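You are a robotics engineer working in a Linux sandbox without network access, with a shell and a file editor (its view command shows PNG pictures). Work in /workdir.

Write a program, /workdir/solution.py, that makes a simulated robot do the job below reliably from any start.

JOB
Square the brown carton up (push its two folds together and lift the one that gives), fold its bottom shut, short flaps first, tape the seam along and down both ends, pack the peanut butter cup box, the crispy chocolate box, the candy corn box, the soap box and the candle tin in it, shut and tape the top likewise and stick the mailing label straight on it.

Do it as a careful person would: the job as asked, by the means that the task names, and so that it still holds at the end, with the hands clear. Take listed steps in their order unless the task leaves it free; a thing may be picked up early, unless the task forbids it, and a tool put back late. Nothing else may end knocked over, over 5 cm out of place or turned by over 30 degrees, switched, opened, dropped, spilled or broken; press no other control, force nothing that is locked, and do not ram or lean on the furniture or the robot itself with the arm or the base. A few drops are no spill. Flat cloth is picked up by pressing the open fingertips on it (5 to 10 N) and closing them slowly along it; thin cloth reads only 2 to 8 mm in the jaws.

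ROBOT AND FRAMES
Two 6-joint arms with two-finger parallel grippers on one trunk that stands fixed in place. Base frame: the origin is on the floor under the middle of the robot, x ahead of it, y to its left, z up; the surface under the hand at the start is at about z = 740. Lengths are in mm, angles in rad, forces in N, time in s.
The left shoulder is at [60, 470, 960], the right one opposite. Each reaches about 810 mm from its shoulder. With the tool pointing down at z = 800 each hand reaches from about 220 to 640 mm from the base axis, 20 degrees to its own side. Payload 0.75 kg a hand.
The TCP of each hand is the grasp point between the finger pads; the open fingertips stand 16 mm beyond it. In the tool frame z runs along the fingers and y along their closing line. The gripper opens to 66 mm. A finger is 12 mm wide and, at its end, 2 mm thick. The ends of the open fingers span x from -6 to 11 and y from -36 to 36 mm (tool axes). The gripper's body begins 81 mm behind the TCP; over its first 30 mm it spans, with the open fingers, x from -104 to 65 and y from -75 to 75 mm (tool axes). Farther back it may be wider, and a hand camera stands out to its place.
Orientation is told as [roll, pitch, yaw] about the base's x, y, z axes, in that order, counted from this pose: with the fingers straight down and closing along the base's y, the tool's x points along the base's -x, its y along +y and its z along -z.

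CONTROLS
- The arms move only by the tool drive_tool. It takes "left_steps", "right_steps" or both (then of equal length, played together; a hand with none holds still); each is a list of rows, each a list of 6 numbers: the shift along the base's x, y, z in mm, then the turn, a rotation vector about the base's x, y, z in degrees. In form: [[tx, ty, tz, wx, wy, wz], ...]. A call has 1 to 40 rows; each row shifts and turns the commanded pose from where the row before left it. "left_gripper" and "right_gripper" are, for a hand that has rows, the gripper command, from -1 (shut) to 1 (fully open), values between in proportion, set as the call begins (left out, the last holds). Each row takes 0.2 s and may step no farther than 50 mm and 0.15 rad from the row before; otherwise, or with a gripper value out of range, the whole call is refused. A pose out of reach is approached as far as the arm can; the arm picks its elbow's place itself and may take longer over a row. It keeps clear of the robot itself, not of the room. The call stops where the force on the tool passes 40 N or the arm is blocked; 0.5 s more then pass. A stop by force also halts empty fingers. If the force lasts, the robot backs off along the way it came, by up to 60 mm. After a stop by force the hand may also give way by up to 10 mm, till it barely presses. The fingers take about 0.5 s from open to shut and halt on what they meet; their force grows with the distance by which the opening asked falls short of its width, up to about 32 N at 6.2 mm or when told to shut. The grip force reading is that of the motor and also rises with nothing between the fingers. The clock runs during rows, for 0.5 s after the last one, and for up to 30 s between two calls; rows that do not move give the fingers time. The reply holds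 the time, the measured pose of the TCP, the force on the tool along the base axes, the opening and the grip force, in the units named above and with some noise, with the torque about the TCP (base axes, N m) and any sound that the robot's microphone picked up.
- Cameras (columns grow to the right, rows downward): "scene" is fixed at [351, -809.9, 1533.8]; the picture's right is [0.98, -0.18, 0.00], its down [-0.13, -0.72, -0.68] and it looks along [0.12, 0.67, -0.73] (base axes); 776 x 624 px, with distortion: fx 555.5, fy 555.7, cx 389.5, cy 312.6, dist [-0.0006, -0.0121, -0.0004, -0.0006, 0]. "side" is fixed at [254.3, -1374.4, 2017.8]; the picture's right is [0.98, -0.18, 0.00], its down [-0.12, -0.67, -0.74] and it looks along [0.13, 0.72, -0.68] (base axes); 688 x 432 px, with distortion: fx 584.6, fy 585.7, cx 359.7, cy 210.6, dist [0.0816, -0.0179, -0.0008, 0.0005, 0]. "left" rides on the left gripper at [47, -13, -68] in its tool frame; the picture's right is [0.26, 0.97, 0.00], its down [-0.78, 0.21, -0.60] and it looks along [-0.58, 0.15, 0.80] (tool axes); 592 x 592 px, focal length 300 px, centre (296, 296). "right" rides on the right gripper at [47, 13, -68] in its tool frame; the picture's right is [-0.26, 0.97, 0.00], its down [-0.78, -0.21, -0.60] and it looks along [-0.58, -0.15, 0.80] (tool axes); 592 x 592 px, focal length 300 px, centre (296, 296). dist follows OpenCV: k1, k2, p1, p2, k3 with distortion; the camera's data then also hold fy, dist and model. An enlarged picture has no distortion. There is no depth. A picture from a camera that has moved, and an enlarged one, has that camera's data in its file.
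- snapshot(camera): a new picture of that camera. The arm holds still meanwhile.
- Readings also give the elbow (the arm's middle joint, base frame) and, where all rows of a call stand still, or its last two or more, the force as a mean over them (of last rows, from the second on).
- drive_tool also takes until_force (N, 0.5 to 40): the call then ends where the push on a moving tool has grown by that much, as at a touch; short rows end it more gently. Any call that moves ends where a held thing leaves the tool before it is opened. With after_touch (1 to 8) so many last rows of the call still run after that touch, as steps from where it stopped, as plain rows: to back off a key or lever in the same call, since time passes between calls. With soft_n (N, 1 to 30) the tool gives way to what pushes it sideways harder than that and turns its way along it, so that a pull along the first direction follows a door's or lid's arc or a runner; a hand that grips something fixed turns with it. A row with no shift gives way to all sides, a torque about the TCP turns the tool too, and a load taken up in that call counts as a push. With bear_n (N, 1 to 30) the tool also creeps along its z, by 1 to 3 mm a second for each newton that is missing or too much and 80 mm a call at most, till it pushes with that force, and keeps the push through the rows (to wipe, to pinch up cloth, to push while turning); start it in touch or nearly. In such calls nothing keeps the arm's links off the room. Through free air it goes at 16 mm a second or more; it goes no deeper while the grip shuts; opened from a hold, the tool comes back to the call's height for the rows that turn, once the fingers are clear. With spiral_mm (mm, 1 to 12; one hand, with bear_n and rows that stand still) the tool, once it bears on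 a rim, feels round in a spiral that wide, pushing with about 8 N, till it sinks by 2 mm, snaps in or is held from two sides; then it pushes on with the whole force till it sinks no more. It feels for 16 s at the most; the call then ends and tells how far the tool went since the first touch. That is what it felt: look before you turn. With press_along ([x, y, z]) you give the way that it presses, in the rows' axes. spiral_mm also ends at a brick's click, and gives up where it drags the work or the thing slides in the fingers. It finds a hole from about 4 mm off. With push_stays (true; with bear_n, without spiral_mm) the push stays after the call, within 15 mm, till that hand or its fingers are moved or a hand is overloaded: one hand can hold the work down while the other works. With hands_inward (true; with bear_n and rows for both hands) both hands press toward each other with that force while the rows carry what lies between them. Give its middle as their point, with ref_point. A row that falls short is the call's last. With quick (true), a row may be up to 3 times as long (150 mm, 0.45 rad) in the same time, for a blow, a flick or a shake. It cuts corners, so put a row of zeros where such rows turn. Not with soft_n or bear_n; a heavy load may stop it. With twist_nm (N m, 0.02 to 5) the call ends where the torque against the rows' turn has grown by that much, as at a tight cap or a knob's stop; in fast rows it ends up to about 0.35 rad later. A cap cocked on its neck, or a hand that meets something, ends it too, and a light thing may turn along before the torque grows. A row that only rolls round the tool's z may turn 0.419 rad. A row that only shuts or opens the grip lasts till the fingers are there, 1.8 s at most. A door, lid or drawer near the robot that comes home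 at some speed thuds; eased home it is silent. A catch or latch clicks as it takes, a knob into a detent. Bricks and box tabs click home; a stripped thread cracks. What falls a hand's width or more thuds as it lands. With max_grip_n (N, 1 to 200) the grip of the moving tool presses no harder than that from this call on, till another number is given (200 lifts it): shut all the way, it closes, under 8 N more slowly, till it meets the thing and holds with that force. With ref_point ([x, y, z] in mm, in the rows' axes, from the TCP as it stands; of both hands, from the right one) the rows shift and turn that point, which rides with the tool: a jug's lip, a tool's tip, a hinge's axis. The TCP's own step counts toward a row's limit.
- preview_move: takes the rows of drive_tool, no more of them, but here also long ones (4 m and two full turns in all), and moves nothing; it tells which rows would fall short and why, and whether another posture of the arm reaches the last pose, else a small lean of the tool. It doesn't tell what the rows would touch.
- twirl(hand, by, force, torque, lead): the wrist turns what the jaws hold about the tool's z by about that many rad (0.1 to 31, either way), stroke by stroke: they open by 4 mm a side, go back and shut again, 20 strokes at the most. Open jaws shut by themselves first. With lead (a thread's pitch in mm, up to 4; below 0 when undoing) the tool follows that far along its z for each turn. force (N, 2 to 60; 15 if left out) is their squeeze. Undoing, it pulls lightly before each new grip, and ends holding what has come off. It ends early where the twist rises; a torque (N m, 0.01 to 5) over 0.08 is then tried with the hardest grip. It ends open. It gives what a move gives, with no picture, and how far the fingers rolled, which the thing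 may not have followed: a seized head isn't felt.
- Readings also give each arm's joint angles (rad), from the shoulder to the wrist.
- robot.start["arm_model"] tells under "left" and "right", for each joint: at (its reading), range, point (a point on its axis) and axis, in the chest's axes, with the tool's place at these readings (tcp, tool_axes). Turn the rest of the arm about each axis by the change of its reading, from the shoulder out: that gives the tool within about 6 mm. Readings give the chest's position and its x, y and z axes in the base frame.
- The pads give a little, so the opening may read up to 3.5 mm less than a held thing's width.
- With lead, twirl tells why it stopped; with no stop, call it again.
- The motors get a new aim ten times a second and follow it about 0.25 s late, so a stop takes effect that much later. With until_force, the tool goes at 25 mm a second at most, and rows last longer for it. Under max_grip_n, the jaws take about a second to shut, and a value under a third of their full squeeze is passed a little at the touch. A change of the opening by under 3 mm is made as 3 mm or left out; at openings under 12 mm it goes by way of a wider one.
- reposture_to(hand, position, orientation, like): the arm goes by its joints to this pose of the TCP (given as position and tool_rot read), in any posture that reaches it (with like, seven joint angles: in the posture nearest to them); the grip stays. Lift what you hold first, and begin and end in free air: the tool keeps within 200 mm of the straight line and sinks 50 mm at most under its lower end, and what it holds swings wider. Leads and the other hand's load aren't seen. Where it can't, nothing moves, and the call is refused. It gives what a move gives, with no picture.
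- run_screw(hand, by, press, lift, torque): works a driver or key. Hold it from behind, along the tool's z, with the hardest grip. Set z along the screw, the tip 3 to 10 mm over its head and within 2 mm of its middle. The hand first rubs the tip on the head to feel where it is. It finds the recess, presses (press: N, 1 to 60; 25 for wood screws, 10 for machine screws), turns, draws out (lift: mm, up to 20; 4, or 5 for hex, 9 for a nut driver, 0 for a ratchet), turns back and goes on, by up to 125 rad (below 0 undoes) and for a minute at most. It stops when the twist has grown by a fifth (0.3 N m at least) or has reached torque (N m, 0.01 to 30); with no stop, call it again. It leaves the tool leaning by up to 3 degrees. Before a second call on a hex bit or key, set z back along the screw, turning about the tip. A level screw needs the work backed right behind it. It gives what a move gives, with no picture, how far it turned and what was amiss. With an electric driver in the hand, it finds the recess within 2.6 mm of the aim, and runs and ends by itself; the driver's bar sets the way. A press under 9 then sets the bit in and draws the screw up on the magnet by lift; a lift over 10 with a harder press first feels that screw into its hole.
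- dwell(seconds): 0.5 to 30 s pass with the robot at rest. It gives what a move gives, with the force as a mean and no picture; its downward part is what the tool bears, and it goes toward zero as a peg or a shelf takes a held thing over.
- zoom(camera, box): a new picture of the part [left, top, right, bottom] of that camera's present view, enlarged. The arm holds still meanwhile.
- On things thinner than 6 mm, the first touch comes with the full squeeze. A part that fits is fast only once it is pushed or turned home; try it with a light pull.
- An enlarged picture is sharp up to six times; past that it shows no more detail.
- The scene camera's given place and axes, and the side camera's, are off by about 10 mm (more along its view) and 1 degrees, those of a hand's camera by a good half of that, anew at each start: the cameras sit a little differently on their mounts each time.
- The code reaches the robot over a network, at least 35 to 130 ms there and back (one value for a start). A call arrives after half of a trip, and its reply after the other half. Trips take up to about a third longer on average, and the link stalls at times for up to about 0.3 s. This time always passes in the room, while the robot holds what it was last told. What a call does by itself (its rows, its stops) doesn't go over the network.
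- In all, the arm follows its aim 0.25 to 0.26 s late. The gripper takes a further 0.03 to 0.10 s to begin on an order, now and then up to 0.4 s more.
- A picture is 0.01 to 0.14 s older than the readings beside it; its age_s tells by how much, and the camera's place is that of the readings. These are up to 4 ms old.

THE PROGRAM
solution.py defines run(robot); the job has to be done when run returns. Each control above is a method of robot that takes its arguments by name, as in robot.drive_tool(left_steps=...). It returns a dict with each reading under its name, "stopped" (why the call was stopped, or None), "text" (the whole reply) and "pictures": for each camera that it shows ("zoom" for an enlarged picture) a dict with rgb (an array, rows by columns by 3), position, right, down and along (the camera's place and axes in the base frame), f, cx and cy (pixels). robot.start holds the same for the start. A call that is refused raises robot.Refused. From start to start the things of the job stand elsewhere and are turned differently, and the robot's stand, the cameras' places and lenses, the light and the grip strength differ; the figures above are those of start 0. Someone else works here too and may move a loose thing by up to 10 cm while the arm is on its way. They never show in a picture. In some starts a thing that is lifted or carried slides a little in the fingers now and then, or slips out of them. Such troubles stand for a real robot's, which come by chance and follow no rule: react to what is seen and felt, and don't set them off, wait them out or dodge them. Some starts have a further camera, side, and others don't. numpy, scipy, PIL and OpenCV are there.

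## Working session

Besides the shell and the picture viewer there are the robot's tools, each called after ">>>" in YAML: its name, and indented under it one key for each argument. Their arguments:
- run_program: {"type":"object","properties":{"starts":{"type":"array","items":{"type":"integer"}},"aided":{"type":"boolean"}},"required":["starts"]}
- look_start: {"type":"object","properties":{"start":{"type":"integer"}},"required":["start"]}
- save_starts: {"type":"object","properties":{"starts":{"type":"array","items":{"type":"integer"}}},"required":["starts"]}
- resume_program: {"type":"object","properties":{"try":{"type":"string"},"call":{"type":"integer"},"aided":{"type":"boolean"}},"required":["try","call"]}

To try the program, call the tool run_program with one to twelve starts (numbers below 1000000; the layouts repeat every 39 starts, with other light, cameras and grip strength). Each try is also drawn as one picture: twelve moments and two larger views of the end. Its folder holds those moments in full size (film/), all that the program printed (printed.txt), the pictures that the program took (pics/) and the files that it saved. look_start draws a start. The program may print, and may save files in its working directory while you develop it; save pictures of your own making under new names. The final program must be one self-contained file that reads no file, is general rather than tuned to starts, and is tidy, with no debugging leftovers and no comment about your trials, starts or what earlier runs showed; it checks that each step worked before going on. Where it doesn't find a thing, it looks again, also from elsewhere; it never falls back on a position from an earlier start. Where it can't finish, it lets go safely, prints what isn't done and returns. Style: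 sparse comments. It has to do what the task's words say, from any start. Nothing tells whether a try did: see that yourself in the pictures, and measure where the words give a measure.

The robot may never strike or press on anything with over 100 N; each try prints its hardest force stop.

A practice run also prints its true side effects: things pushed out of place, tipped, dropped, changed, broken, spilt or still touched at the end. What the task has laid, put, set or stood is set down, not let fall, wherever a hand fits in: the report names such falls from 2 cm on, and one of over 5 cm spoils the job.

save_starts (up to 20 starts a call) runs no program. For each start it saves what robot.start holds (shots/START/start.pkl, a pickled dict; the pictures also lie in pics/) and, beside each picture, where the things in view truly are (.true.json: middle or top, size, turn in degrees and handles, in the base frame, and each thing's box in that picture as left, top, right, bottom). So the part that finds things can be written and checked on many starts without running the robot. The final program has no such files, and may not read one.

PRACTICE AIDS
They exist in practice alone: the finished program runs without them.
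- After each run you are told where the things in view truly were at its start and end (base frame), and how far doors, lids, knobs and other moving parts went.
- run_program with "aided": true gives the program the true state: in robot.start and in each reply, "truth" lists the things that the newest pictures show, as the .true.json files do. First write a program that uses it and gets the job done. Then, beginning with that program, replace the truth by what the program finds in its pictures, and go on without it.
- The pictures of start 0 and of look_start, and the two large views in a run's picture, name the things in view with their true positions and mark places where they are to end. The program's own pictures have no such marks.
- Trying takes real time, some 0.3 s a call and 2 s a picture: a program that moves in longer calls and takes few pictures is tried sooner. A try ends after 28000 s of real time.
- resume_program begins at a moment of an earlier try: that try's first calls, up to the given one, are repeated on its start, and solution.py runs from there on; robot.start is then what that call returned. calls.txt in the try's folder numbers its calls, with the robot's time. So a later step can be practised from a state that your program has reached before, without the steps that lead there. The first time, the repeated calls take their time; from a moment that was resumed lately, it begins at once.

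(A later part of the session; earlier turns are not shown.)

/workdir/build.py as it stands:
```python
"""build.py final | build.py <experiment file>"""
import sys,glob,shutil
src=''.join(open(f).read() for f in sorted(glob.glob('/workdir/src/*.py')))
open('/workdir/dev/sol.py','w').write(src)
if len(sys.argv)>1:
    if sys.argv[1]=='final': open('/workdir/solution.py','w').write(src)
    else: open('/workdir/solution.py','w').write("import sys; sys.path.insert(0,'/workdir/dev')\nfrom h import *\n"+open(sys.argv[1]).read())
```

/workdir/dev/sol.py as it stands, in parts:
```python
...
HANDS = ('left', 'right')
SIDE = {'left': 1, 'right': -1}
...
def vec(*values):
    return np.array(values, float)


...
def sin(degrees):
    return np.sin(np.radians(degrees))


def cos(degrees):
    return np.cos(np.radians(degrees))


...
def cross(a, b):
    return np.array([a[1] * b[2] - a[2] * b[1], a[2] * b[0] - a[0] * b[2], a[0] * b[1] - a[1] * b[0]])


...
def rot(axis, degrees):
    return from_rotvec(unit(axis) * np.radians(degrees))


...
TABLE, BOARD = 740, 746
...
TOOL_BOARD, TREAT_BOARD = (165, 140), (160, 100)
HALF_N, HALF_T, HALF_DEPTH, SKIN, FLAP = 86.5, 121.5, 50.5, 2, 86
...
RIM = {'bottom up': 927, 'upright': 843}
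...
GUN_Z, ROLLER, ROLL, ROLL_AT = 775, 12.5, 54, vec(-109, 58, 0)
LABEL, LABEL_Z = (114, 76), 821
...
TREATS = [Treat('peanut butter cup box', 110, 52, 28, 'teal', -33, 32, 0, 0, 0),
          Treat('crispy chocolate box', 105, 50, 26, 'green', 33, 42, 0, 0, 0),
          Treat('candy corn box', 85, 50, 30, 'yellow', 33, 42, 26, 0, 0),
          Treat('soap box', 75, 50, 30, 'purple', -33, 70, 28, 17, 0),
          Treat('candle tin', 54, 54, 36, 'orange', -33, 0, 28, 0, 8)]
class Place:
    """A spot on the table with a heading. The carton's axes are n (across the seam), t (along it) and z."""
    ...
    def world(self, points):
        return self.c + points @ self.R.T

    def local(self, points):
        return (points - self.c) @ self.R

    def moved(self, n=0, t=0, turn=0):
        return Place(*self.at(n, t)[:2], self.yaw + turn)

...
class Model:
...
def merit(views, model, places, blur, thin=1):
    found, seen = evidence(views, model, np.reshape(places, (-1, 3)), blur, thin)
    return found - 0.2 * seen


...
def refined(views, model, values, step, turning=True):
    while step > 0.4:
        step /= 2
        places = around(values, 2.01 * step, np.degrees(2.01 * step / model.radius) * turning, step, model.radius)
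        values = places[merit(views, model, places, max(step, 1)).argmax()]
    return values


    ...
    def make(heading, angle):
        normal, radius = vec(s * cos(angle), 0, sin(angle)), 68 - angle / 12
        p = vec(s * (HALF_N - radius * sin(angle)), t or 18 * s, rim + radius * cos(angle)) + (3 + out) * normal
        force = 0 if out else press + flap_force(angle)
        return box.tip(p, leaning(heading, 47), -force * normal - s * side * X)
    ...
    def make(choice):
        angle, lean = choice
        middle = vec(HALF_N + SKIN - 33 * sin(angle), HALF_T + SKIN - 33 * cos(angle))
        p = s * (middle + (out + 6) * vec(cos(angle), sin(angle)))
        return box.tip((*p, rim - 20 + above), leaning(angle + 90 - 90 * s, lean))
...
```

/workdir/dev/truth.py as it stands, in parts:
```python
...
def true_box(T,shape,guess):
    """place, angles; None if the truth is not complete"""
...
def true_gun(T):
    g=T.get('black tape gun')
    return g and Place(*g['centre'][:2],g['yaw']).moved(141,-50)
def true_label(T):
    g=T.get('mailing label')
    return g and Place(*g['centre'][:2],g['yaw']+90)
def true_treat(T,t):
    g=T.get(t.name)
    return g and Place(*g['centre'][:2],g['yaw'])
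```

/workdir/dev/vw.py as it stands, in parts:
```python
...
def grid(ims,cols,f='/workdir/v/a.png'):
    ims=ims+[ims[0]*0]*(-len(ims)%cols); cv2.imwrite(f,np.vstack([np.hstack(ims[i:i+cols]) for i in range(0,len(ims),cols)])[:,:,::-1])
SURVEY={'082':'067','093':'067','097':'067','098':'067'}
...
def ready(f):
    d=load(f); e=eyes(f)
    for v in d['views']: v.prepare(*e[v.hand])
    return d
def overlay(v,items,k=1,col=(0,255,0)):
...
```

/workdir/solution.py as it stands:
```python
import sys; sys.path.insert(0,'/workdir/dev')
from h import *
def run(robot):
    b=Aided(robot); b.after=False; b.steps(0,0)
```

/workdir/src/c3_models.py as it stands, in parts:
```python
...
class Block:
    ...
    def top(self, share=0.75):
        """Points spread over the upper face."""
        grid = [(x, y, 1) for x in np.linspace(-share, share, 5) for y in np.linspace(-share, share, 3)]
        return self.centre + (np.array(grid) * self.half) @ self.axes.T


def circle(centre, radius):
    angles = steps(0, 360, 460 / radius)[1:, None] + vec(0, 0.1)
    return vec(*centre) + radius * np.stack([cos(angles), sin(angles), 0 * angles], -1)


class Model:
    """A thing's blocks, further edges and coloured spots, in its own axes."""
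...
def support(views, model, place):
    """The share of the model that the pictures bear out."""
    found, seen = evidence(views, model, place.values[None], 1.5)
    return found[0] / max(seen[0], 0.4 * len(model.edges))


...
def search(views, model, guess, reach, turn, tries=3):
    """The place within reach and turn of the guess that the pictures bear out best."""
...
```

View /workdir/v/a.png

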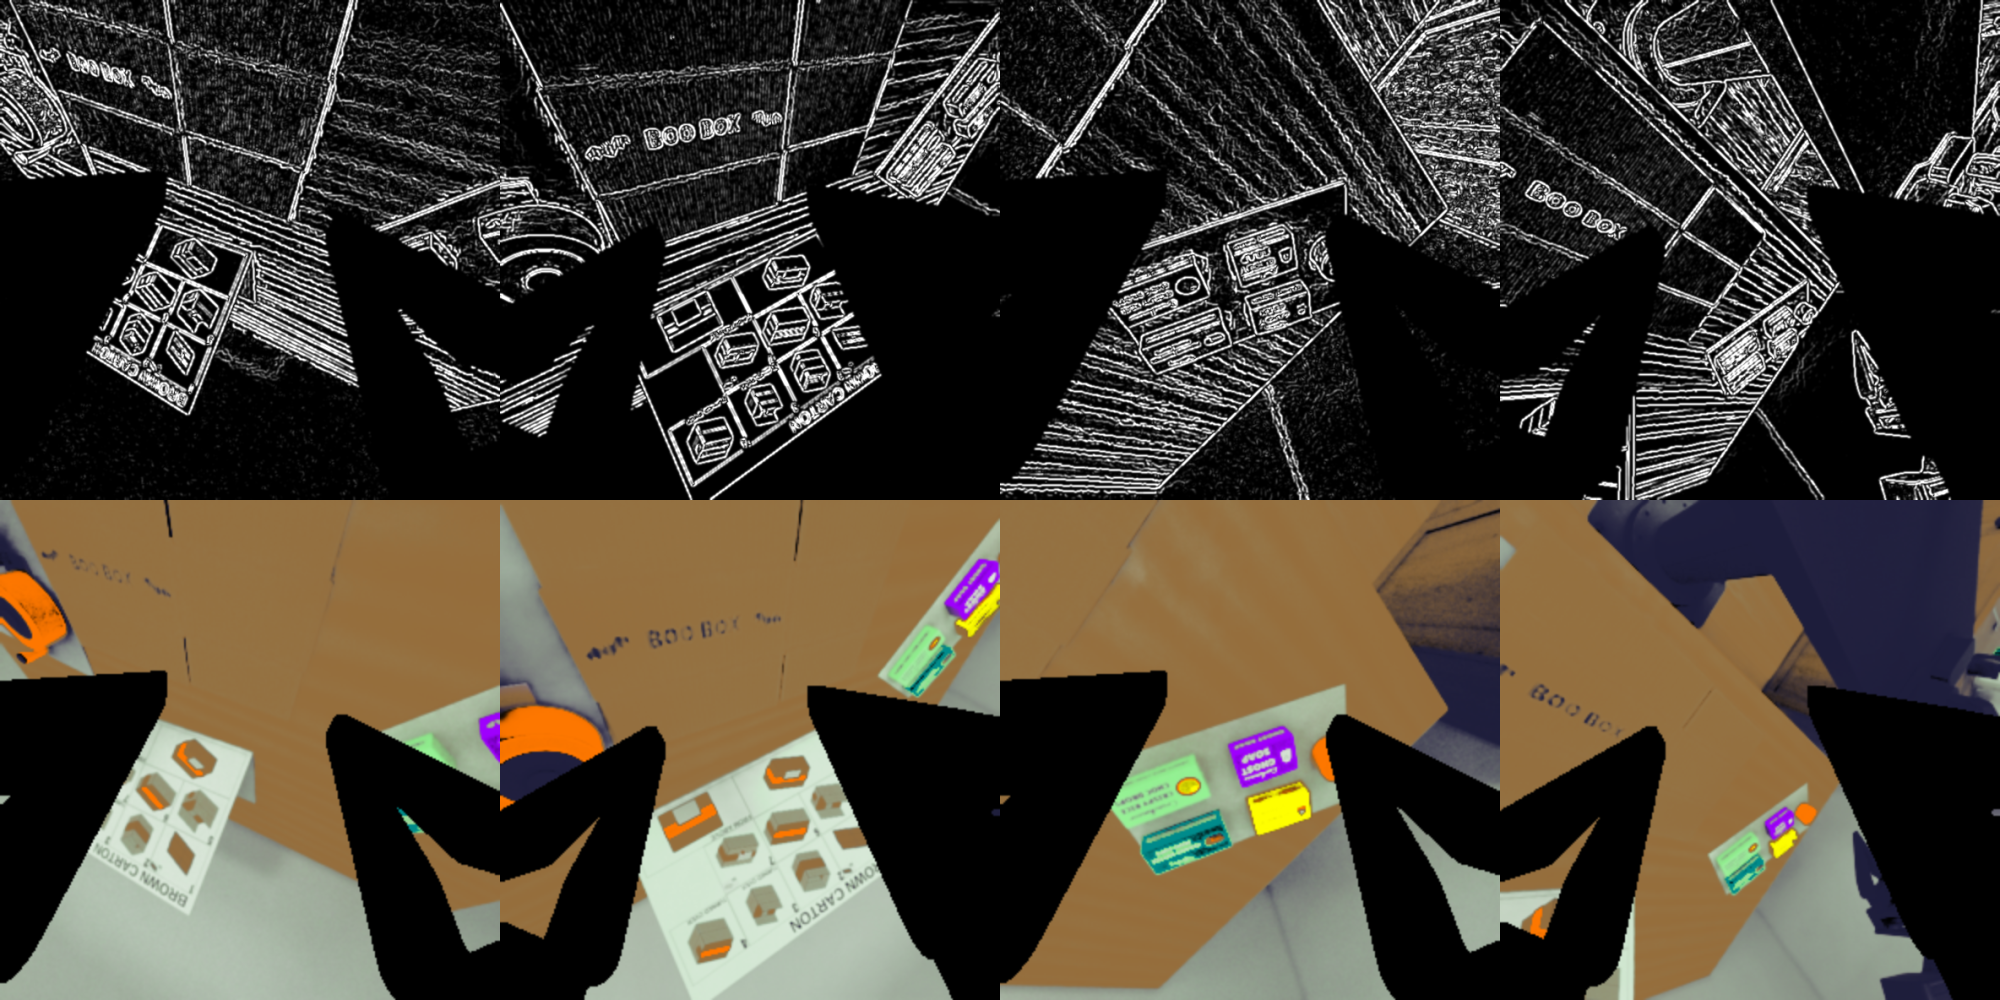

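```bash
cd /workdir && cat >> src/c3_models.py <<'E'


FLAPS = list(itertools.product(('short', 'long'), HANDS))


def carton_model(shape, slant, angles):
    """The twelve plates; the angles are those of the flaps at the upper or the near end."""
    standing, blocks = shape in RIM, []
    turn = np.eye(3) if standing else rot(Y, -90)
    centre = Z * (RIM[shape] - HALF_DEPTH if standing else TABLE + 4 + 85 * sin(slant))
    skew, other_end = vec(sin(slant), -cos(slant), 0), 90 * (shape in ('on its side', 'upright'))
    for kind, hand in FLAPS:
        s = SIDE[hand]
        along, middle, outward, half, hinge = ((Y, 85 * s * skew, s * X, 120, HALF_DEPTH) if kind == 'long' else
                                               (skew, 120 * s * Y, s * cross(Z, skew), 85, HALF_DEPTH - 4))
        middle = middle + SKIN * outward
        plates = [(middle, Z, half, hinge)]
        for end, angle in ((1, angles.get((kind, hand), 0)), (-1, other_end)):
            way = end * cos(angle) * Z - sin(angle) * outward
            plates.append((middle + end * hinge * Z + FLAP / 2 * way, way, half - 2, FLAP / 2))
        blocks += [Block(centre + turn @ at, (width, length, SKIN), turn @ np.column_stack([along, way, cross(along, way)]))
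                   for at, way, width, length in plates]
    return Model(blocks)


def treat_model(treat, level):
    block = Block((0, 0, level + treat.height / 2), vec(treat.length, treat.width, treat.height) / 2)
    if treat.length == treat.width:
        return Model(edges=[circle((0, 0, level + treat.height), treat.width / 2)], **{treat.colour: block.top(0.6)})
    return Model([block], **{treat.colour: block.top()})


def board_model(half):
    block = Block((0, 0, BOARD - 3), (*half, 3))
    return Model([block], grey=block.top(0.9))


def label_model():
    label, feeder = Block((0, 0, LABEL_Z), (*vec(*LABEL) / 2, 0.4)), Block((26, 0, 783), (59, 60, 37))
    return Model([label, feeder], white=label.top(), dark=circle((0, 0, LABEL_Z), 1)[:0, 0].reshape(0, 3) if 0 else
                 np.array([(x, y, LABEL_Z) for x in (-20, 10, 40, 70) for y in (-50, 50)] + [(72, 0, LABEL_Z)]))


def gun_model():
    handle, face = Block((-230, 33, GUN_Z), (64, 10, 14)), ROLL_AT + (GUN_Z + 24) * Z
    return Model([handle], [circle(face, ROLL), circle(face, 38), circle(face * Z, ROLLER)],
                 orange=circle(face, 46)[::2, 0], dark=np.r_[handle.top()[1::3], circle(face, 26)[::2, 0]])
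E
python3 build.py; cat > /tmp/a.py <<'E'
from vw import *
import time
d=ready(sys.argv[1]); V=d['views']; T=d['truth']
items=[]
def go(name,m,guess,reach,turn,true,tries=3):
    t=time.time(); p=search(V,m,guess,reach,turn,tries); items.append((m,p))
    print(f'{name:24s} {p} err {p.values-true.values} sup {support(V,m,p):.2f} {time.time()-t:.1f}s'); return p
go('flat',carton_model('flat',2,{}),Place(480,0,0),200,40,true_box(T,'flat',None)[0])
for t in TREATS: go(t.name,treat_model(t,BOARD),true_treat(T,t),30,90*(t.length!=t.width),true_treat(T,t))
go('gun',gun_model(),true_gun(T),30,20,true_gun(T))
go('label',label_model(),true_label(T),30,20,true_label(T))
for n,h in(('tool board',TOOL_BOARD),('treat board',TREAT_BOARD)):
    p=Place(*T[n]['centre'][:2],T[n]['yaw']+90); go(n,board_model(h),p,40,20,p)
grid([overlay(V[i],items,1.1) for i in (1,3,4,8,9,2)],3)
E
./py /tmp/a.py runs/100_start6/vw/020_things.pkl
```

```text
flat                     (478.1, -50.0) turned -4.0 err [-0.4 -2.1 -1. ] sup 0.51 2.7s
peanut butter cup box    (681.0, 373.7) turned -36.0 err [ 3.  -3.3  0. ] sup 0.60 0.5s
crispy chocolate box     (626.1, 298.5) turned -34.3 err [ 2.1 -3.5 -0.3] sup 0.63 0.2s
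candy corn box           (572.5, 454.1) turned -39.3 err [ 4.5 -1.9 -0.3] sup 0.66 0.2s
soap box                 (521.3, 375.8) turned -36.0 err [ 3.3 -1.2  0. ] sup 0.69 0.2s
candle tin               (467.8, 460.4) turned -126.0 err [ 2.8 -2.6  0. ] sup 0.81 0.0s
gun                      (651.3, -400.9) turned -8.2 err [ 1.6 -3.8 -0.2] sup 0.75 0.3s
label                    (497.6, -473.0) turned -9.2 err [-5.4 -3.  -1.2] sup 0.57 0.3s
tool board               (504.9, -398.8) turned -8.9 err [-3.1 -2.8 -0.9] sup 0.47 0.3s
treat board              (578.1, 393.2) turned -36.2 err [ 4.1 -2.8 -0.2] sup 0.58 0.3s
```

View /workdir/v/a.png

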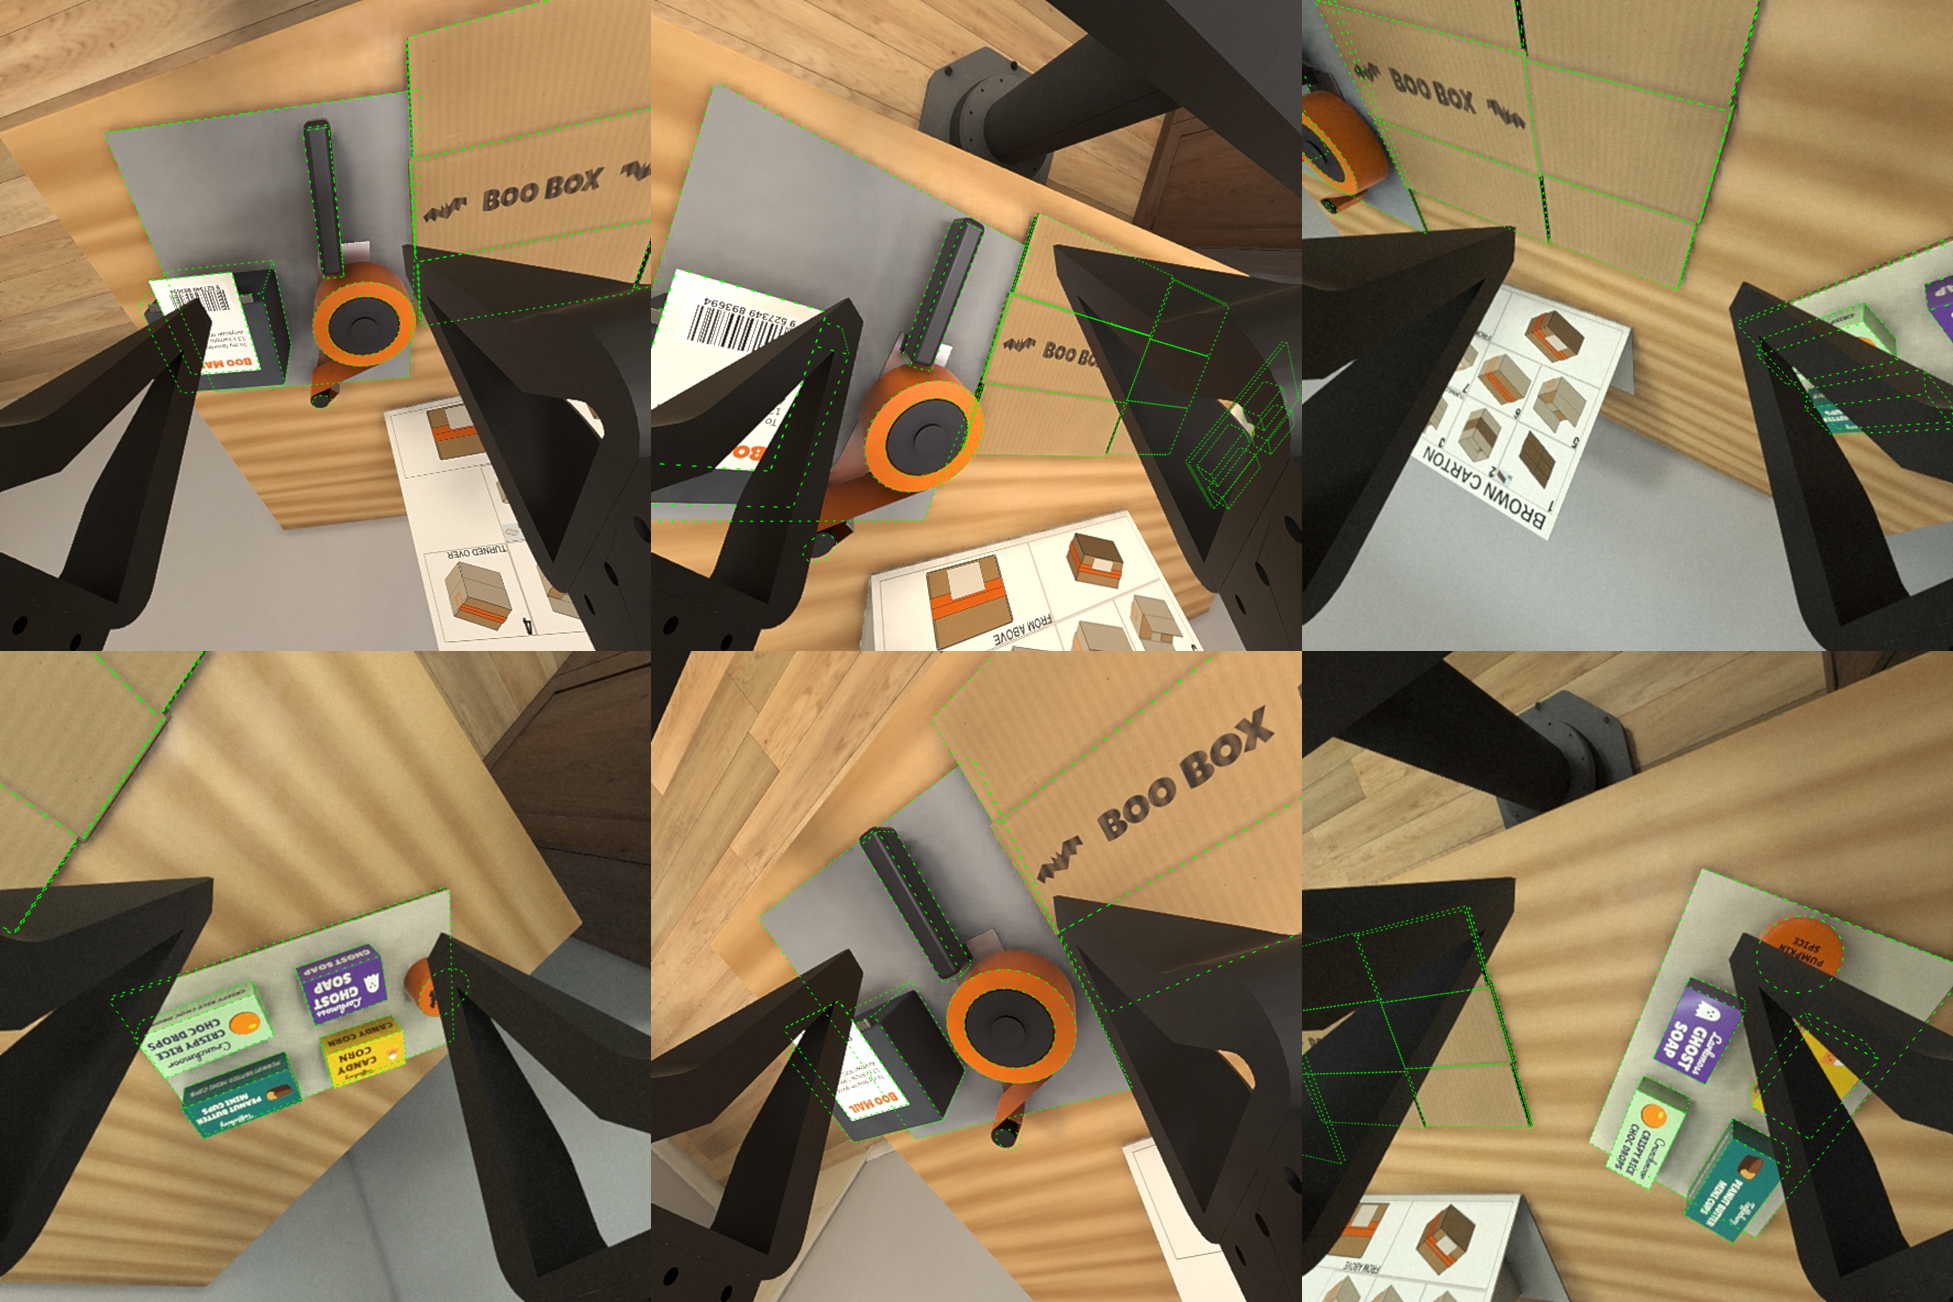

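```bash
cd /workdir && cat >> dev/vw.py <<'E'
def rigid(A,B):
    """Place-like transform taking A (n,2) to B"""
    a,b=A@(1,1j),B@(1,1j); r=((b-b.mean())*(a-a.mean()).conj()).sum(); r/=abs(r); t=b.mean()-r*a.mean()
    return Place(t.real,t.imag,np.degrees(np.angle(r)))
def carry(F,p): return Place(*F.world(p.c)[:2],p.yaw+F.yaw)
import os
def frame(f):
    run=f.split('/')[-3]; run=SURVEY.get(run[:3],run[:3])+run[3:]; c=f'/workdir/runs/{run}/frame.txt'
    if not os.path.exists(c):
        d=ready(sorted(glob.glob(f'/workdir/runs/{run}/vw/*_things.pkl'))[0]); V=d['views']; T=d['truth']; A=[];B=[]
        L=[(treat_model(t,BOARD),true_treat(T,t),10*(t.length!=t.width)) for t in TREATS[:4]]+[(board_model(h),Place(*T[n]['centre'][:2],T[n]['yaw']+90),10) for n,h in(('tool board',TOOL_BOARD),('treat board',TREAT_BOARD))]+[(carton_model('flat',2,{}),true_box(T,'flat',None)[0],10),(label_model(),true_label(T),10)]
        for m,p,turn in L: A.append(p.c[:2]); B.append(search(V,m,p,25,turn).c[:2])
        F=rigid(np.array(A),np.array(B)); np.savetxt(c,F.values); print(run,F,'resid',(F.world(np.c_[A,np.zeros(8)])[:,:2]-B).ravel())
    return Place(*np.loadtxt(c))
E
cat > /tmp/a.py <<'E'
from vw import *
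for f in sorted(glob.glob('/workdir/runs/*/vw/*_things.pkl')):
    F=frame(f); d=ready(f); V=[v for v in d['views'] if v.hand=='right']; g=carry(F,true_gun(d['truth'])); out=[]
    def part(make,at,zs,rs):
        best=max(((z,r) for z in zs for r in rs),key=lambda a:(lambda m:support(V,m,search(V,m,g.moved(*at),8,0,1)))(make(*a)))
        p=search(V,make(*best),g.moved(*at),8,0,1); return np.r_[g.local(p.c)[:2],best]
    c=lambda z,r:Model(edges=[circle((0,0,z),r)])
    print(f.split('/')[-3],'roll',part(c,(-107,58),(797,799,801),(53,54,55)),'hub',part(c,(-107,58),(799,801,803),(37,38,39)),'roller',part(c,(0,0),(797,800,803),(11,12,13)))
E
time ./py /tmp/a.py
```

```text
067_start16 (0.2, -0.1) turned 0.1 resid [ 0.3  1.   0.6  0.6 -0.1  0.3  0.1 -0.1  0.  -0.5  0.   0.4 -1.3 -0.6  0.2 -0.9]
067_start16 roll [-104.7   59.7  799.    54. ] hub [-104.7   59.7  799.    38. ] roller [  0.5  -0.3 800.   12. ]
099_start10 (-2.7, 1.9) turned -0.4 resid [-0.8 -0.7 -1.1 -1.2  0.4  0.9  0.2  1.1 -1.  -2.2  0.9  1.7  1.   1.4  0.5 -1. ]
099_start10 roll [-103.7   58.7  797.    55. ] hub [-104.2   59.7  799.    37. ] roller [  6.   -1.2 797.   12. ]
099_start22 (4.9, 1.2) turned 0.6 resid [-0.1 -0.3  0.5  0.  -0.  -0.9 -0.2 -0.2 -0.2  0.8 -0.1 -0.4 -0.1 -0.3  0.2  1.3]
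099_start22 roll [-104.2   59.2  799.    54. ] hub [-104.    59.2  799.    38. ] roller [  1.7  -1.5 800.   12. ]
099_start35 (9.4, 0.1) turned -0.1 resid [ 0.9 -1.5 -0.3 -1.7  0.6 -0.8 -0.5 -3.3  3.   5.   0.7 -1.3 -3.3  0.3 -1.1  3.4]
099_start35 roll [-102.2   56.   801.    55. ] hub [-103.2   55.3  803.    38. ] roller [ 11.  -1. 800.  12.]
099_start5 (9.7, -1.3) turned 0.2 resid [-0.9 -2.3 -0.6 -0.4  0.2 -1.6  0.9 -0.9 -1.   2.4 -0.8 -0.3  1.6  0.8  0.4  2.4]
099_start5 roll [-105.3   58.6  801.    55. ] hub [-105.7   57.8  803.    37. ] roller [  0.9  -2.7 803.   12. ]
100_start0 (5.0, 1.5) turned -0.3 resid [ 0.4  1.1  1.4  1.6 -0.3  1.8 -0.4  2.3  0.8 -0.  -0.6  1.7  0.4  0.9 -1.6 -9.4]
100_start0 roll [-104.4   59.8  797.    53. ] hub [-104.9   59.5  799.    37. ] roller [ -1.3   0.6 797.   12. ]
100_start13 (6.9, 2.9) turned -0.5 resid [-2.5 -1.6 -1.4 -7.3 -0.   0.3 -0.8  1.3 -1.1  1.6  2.   0.3  1.3  2.4  2.6  3. ]
100_start13 roll [-106.3   59.2  801.    54. ] hub [-107.1   59.3  803.    37. ] roller [  0.2  -0.5 803.   12. ]
100_start18 (8.5, -0.6) turned -0.3 resid [ 0.5  0.6  0.6  0.2 -0.4 -0.2 -0.2 -0.2  0.  -0.1 -0.1  0.1 -0.9  0.1  0.4 -0.6]
100_start18 roll [-104.5   61.1  799.    54. ] hub [-105.    61.1  801.    37. ] roller [  1.7   2.1 800.   12. ]
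100_start20 (-2.2, -1.2) turned -0.3 resid [ 0.2 -0.9  0.6 -1.1 -0.5 -1.3 -0.1 -1.5 -0.4  2.3  0.4 -1.  -0.6  0.3  0.3  3.1]
100_start20 roll [-103.4   56.6  797.    54. ] hub [-103.9   57.5  799.    37. ] roller [  3.  -5. 797.  12.]
100_start3 (13.1, 0.9) turned 0.2 resid [ 0.4  0.5  1.3 -0.8 -3.7 -2.3 -2.  -4.8 -2.4  1.9  1.7 -0.1  2.9  2.2  1.8  3.5]
100_start3 roll [-104.7   58.2  801.    55. ] hub [-106.    58.2  803.    38. ] roller [  0.9  -2.5 803.   12. ]
100_start40 (-3.3, 1.6) turned 0.2 resid [ 0.9 -0.6  0.9 -0.2 -0.7 -1.5 -1.5 -1.6 -0.3  1.5  0.6 -0.2 -0.7  0.2  0.8  2.3]
100_start40 roll [-105.7   57.8  801.    54. ] hub [-105.5   57.5  801.    37. ] roller [  0.   -2.7 800.   12. ]
100_start43 (1.4, 1.5) turned 0.6 resid [ 0.9 -0.8  0.3 -0.8 -0.6 -1.7 -1.2 -1.7 -0.7  2.5  0.4 -1.  -0.3  0.3  1.2  3.3]
100_start43 roll [-104.5   58.   801.    54. ] hub [-104.5   58.   803.    37. ] roller [  0.7  -2.3 803.   12. ]
100_start46 (4.4, -0.6) turned -0.1 resid [ 0.  -0.3  0.4  0.3  0.4  0.2 -0.5 -0.   0.2  0.2 -0.1  0.6 -0.4 -0.5  0.  -0.6]
100_start46 roll [-105.4   60.1  801.    54. ] hub [-105.6   60.4  803.    37. ] roller [ -0.7   1.  803.   12. ]
100_start48 (5.8, -1.9) turned 0.1 resid [ 0.2  0.3  0.5  0.2 -0.2  0.1 -0.4 -0.4 -0.3 -0.8 -0.3  1.2  0.3  0.6  0.2 -1.2]
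100_start48 roll [-103.    60.9  799.    54. ] hub [-102.9   61.2  801.    37. ] roller [  0.9   0.3 803.   12. ]
100_start53 (1.8, -2.3) turned 0.9 resid [ 0.1  0.8  1.   0.6 -0.7 -0.6  0.2 -1.2  0.9  0.1  0.   0.  -2.   0.6  0.5 -0.3]
100_start53 roll [-104.1   60.   801.    54. ] hub [-105.2   60.4  803.    37. ] roller [  0.8  -0.2 803.   12. ]
100_start6 (-0.2, 2.5) turned -0.5 resid [ 0.5 -0.3  0.6  0.2 -0.3 -0.9 -0.2 -1.2 -0.8  0.9 -0.5  0.3 -0.3 -0.   0.9  1. ]
100_start6 roll [-103.7   58.2  799.    54. ] hub [-105.1   58.5  801.    37. ] roller [ -1.3  -1.7 803.   11. ]
100_start8 (-7.6, 0.2) turned -1.6 resid [ 0.6  1.5  0.1  1.5 -0.1  1.7 -0.7  1.3 -0.1  0.5  1.7  0.1 -0.7  0.5 -0.7 -7.2]
100_start8 roll [-104.    62.6  797.    55. ] hub [-104.8   62.5  799.    38. ] roller [ -2.6   0.7 800.   12. ]
real	1m8.706s
user	1m9.260s
sys	0m0.679s
```

```bash
cd /workdir && cat > /tmp/a.py <<'E'
from vw import *
import copy
def lifted(V,dz):
    out=[]
    for v in V:
        u=copy.copy(v); u.C=v.C-dz*Z; out.append(u)
    return out
for f in sorted(glob.glob('/workdir/runs/*/vw/*_things.pkl')):
    F=frame(f); d=ready(f); V=d['views']; T=d['truth']; out=[]
    L=[('treatb',board_model(TREAT_BOARD),Place(*T['treat board']['centre'][:2],T['treat board']['yaw']+90),'left'),('soap',treat_model(TREATS[3],BOARD),true_treat(T,TREATS[3]),'left'),('flatL',carton_model('flat',2,{}),true_box(T,'flat',None)[0],'left'),('flatR',carton_model('flat',2,{}),true_box(T,'flat',None)[0],'right'),('toolb',board_model(TOOL_BOARD),Place(*T['tool board']['centre'][:2],T['tool board']['yaw']+90),'right')]
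    for n,m,p,h in L:
        W=[v for v in V if v.hand==h]; x=search(W,m,carry(F,p),16,3,1).values; res=[]
        for dz in np.arange(-8,8.1,1):
            U=lifted(W,dz); y=refined(U,m,x,3); res.append((merit(U,m,y,1)[0],dz,y))
        b=max(res,key=lambda r:r[0]); out.append(f'{n} dz{b[1]:+.0f} {b[2]-carry(F,p).values}')
    print(f.split('/')[-3],F,' | '.join(out))
E
time ./py /tmp/a.py
```

```text
067_start16 (0.2, -0.1) turned 0.1 treatb dz-2 [ 0.   0.1 -0.5] | soap dz-2 [ 0.1  0.6 -0.8] | flatL dz-1 [1.2 0.4 0.4] | flatR dz-2 [ 0.6  0.6 -0.9] | toolb dz-1 [ 0.   0.5 -0.1]
099_start10 (-2.7, 1.9) turned -0.4 treatb dz+3 [-1.1 -1.5  0.1] | soap dz+3 [-1.5 -1.8  0.2] | flatL dz+4 [-0.6 -1.  -0. ] | flatR dz+2 [ 0.5 -2.5 -0.4] | toolb dz+0 [1.  2.2 0.2]
099_start22 (4.9, 1.2) turned 0.6 treatb dz-1 [ 0.2  1.1 -0.4] | soap dz-1 [ 0.5  0.5 -0.6] | flatL dz+0 [-0.2  0.5 -0.2] | flatR dz-2 [ 0.5  0.4 -0.2] | toolb dz+0 [ 0.5 -1.  -0.2]
099_start35 (9.4, 0.1) turned -0.1 treatb dz+1 [-0.8  1.2  0.8] | soap dz+0 [0.5 3.2 0.8] | flatL dz+5 [0.  2.  0.3] | flatR dz-2 [ 4.4 -0.4  0.5] | toolb dz+7 [-3.2 -7.   0.2]
099_start5 (9.7, -1.3) turned 0.2 treatb dz+2 [ 0.4 -0.1 -0.2] | soap dz+0 [-0.8  0.8 -0.8] | flatL dz+2 [-1.   0.  -0.2] | flatR dz+5 [-1.8 -1.1 -0.5] | toolb dz+4 [-1.8 -1.8  0.1]
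100_start0 (5.0, 1.5) turned -0.3 treatb dz-1 [ 0.5 -1.8  0.4] | soap dz-1 [ 0.6 -2.2  0.4] | flatL dz+0 [ 0. -1.  0.] | flatR dz-1 [-0.4 -0.4 -0.5] | toolb dz-7 [ 0.6 -0.8  0.1]
100_start13 (6.9, 2.9) turned -0.5 treatb dz+6 [-2.8 -2.   0.2] | soap dz+5 [-2.4 -2.8  0. ] | flatL dz+6 [-1.4 -2.   0.5] | flatR dz+4 [-0.9 -1.5  0.4] | toolb dz+3 [-1.1 -1.6  0.2]
100_start18 (8.5, -0.6) turned -0.3 treatb dz+2 [-0.6 -0.2  0.1] | soap dz+0 [0.2 0.2 0.4] | flatL dz+0 [ 0.2 -0.5  0.1] | flatR dz+2 [ 1.   0.2 -0. ] | toolb dz+0 [0.  0.2 0.7]
100_start20 (-2.2, -1.2) turned -0.3 treatb dz+0 [-0.2  1.  -0.3] | soap dz-1 [ 0.2  1.6 -0.4] | flatL dz+1 [ 0.1  1.4 -0.1] | flatR dz+0 [ 0.8 -2.5 -0.7] | toolb dz-2 [ 0.5 -2.9 -0.2]
100_start3 (13.1, 0.9) turned 0.2 treatb dz+8 [-4.6 -1.1  0.5] | soap dz+5 [-1.8  2.1  0.8] | flatL dz+5 [-1.  -2.1  0.7] | flatR dz+5 [ 0.  -2.8  0.7] | toolb dz+4 [-1.4 -1.8 -0.2]
100_start40 (-3.3, 1.6) turned 0.2 treatb dz+3 [-0.4 -0.1  0.3] | soap dz+3 [0.1 0.  0.4] | flatL dz-1 [1.1 0.2 0.5] | flatR dz+1 [ 0.9 -1.1  0.5] | toolb dz-1 [ 1.  -1.5 -0.2]
100_start43 (1.4, 1.5) turned 0.6 treatb dz+3 [-0.1  0.4  0.4] | soap dz+3 [0.  0.4 0.4] | flatL dz+3 [-1.   0.5 -0.4] | flatR dz+1 [ 0.  -2.  -0.1] | toolb dz+2 [ 0.  -2.2  0.1]
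100_start46 (4.4, -0.6) turned -0.1 treatb dz+0 [ 0.  -0.5 -0.2] | soap dz-1 [0.5 0.4 0. ] | flatL dz+1 [-0.1  0.  -0.1] | flatR dz+0 [ 0.5  1.2 -0.2] | toolb dz+0 [0.  0.  0.3]
100_start48 (5.8, -1.9) turned 0.1 treatb dz+1 [ 0.  -1.  -0.1] | soap dz-2 [1.1 1.4 0.4] | flatL dz-3 [-0.6 -1.6  0.3] | flatR dz+0 [0.8 2.  0.1] | toolb dz+2 [ 1.   1.5 -0.7]
100_start53 (1.8, -2.3) turned 0.9 treatb dz+2 [-0.5 -0.4  0. ] | soap dz+1 [-0.4  0.6  0. ] | flatL dz+1 [ 2.2 -0.6  0.4] | flatR dz+1 [1.8 1.1 0.3] | toolb dz+2 [-0.6  0.2 -0.2]
100_start6 (-0.2, 2.5) turned -0.5 treatb dz+0 [0.8 0.  0.3] | soap dz+0 [0.  1.  0.4] | flatL dz+1 [-2.1  1.4 -0.9] | flatR dz-1 [ 0.2 -0.8 -0.7] | toolb dz+0 [ 0.8 -0.8 -0.4]
100_start8 (-7.6, 0.2) turned -1.6 treatb dz-1 [ 0.8 -1.5  0.4] | soap dz-3 [ 1.2 -0.5  1.3] | flatL dz-1 [ 1.4 -1.4 -0. ] | flatR dz+8 [-0.2  3.1 -0.7] | toolb dz+5 [-1.4  1.5 -1.3]
real	1m50.427s
user	1m50.588s
sys	0m0.540s
```

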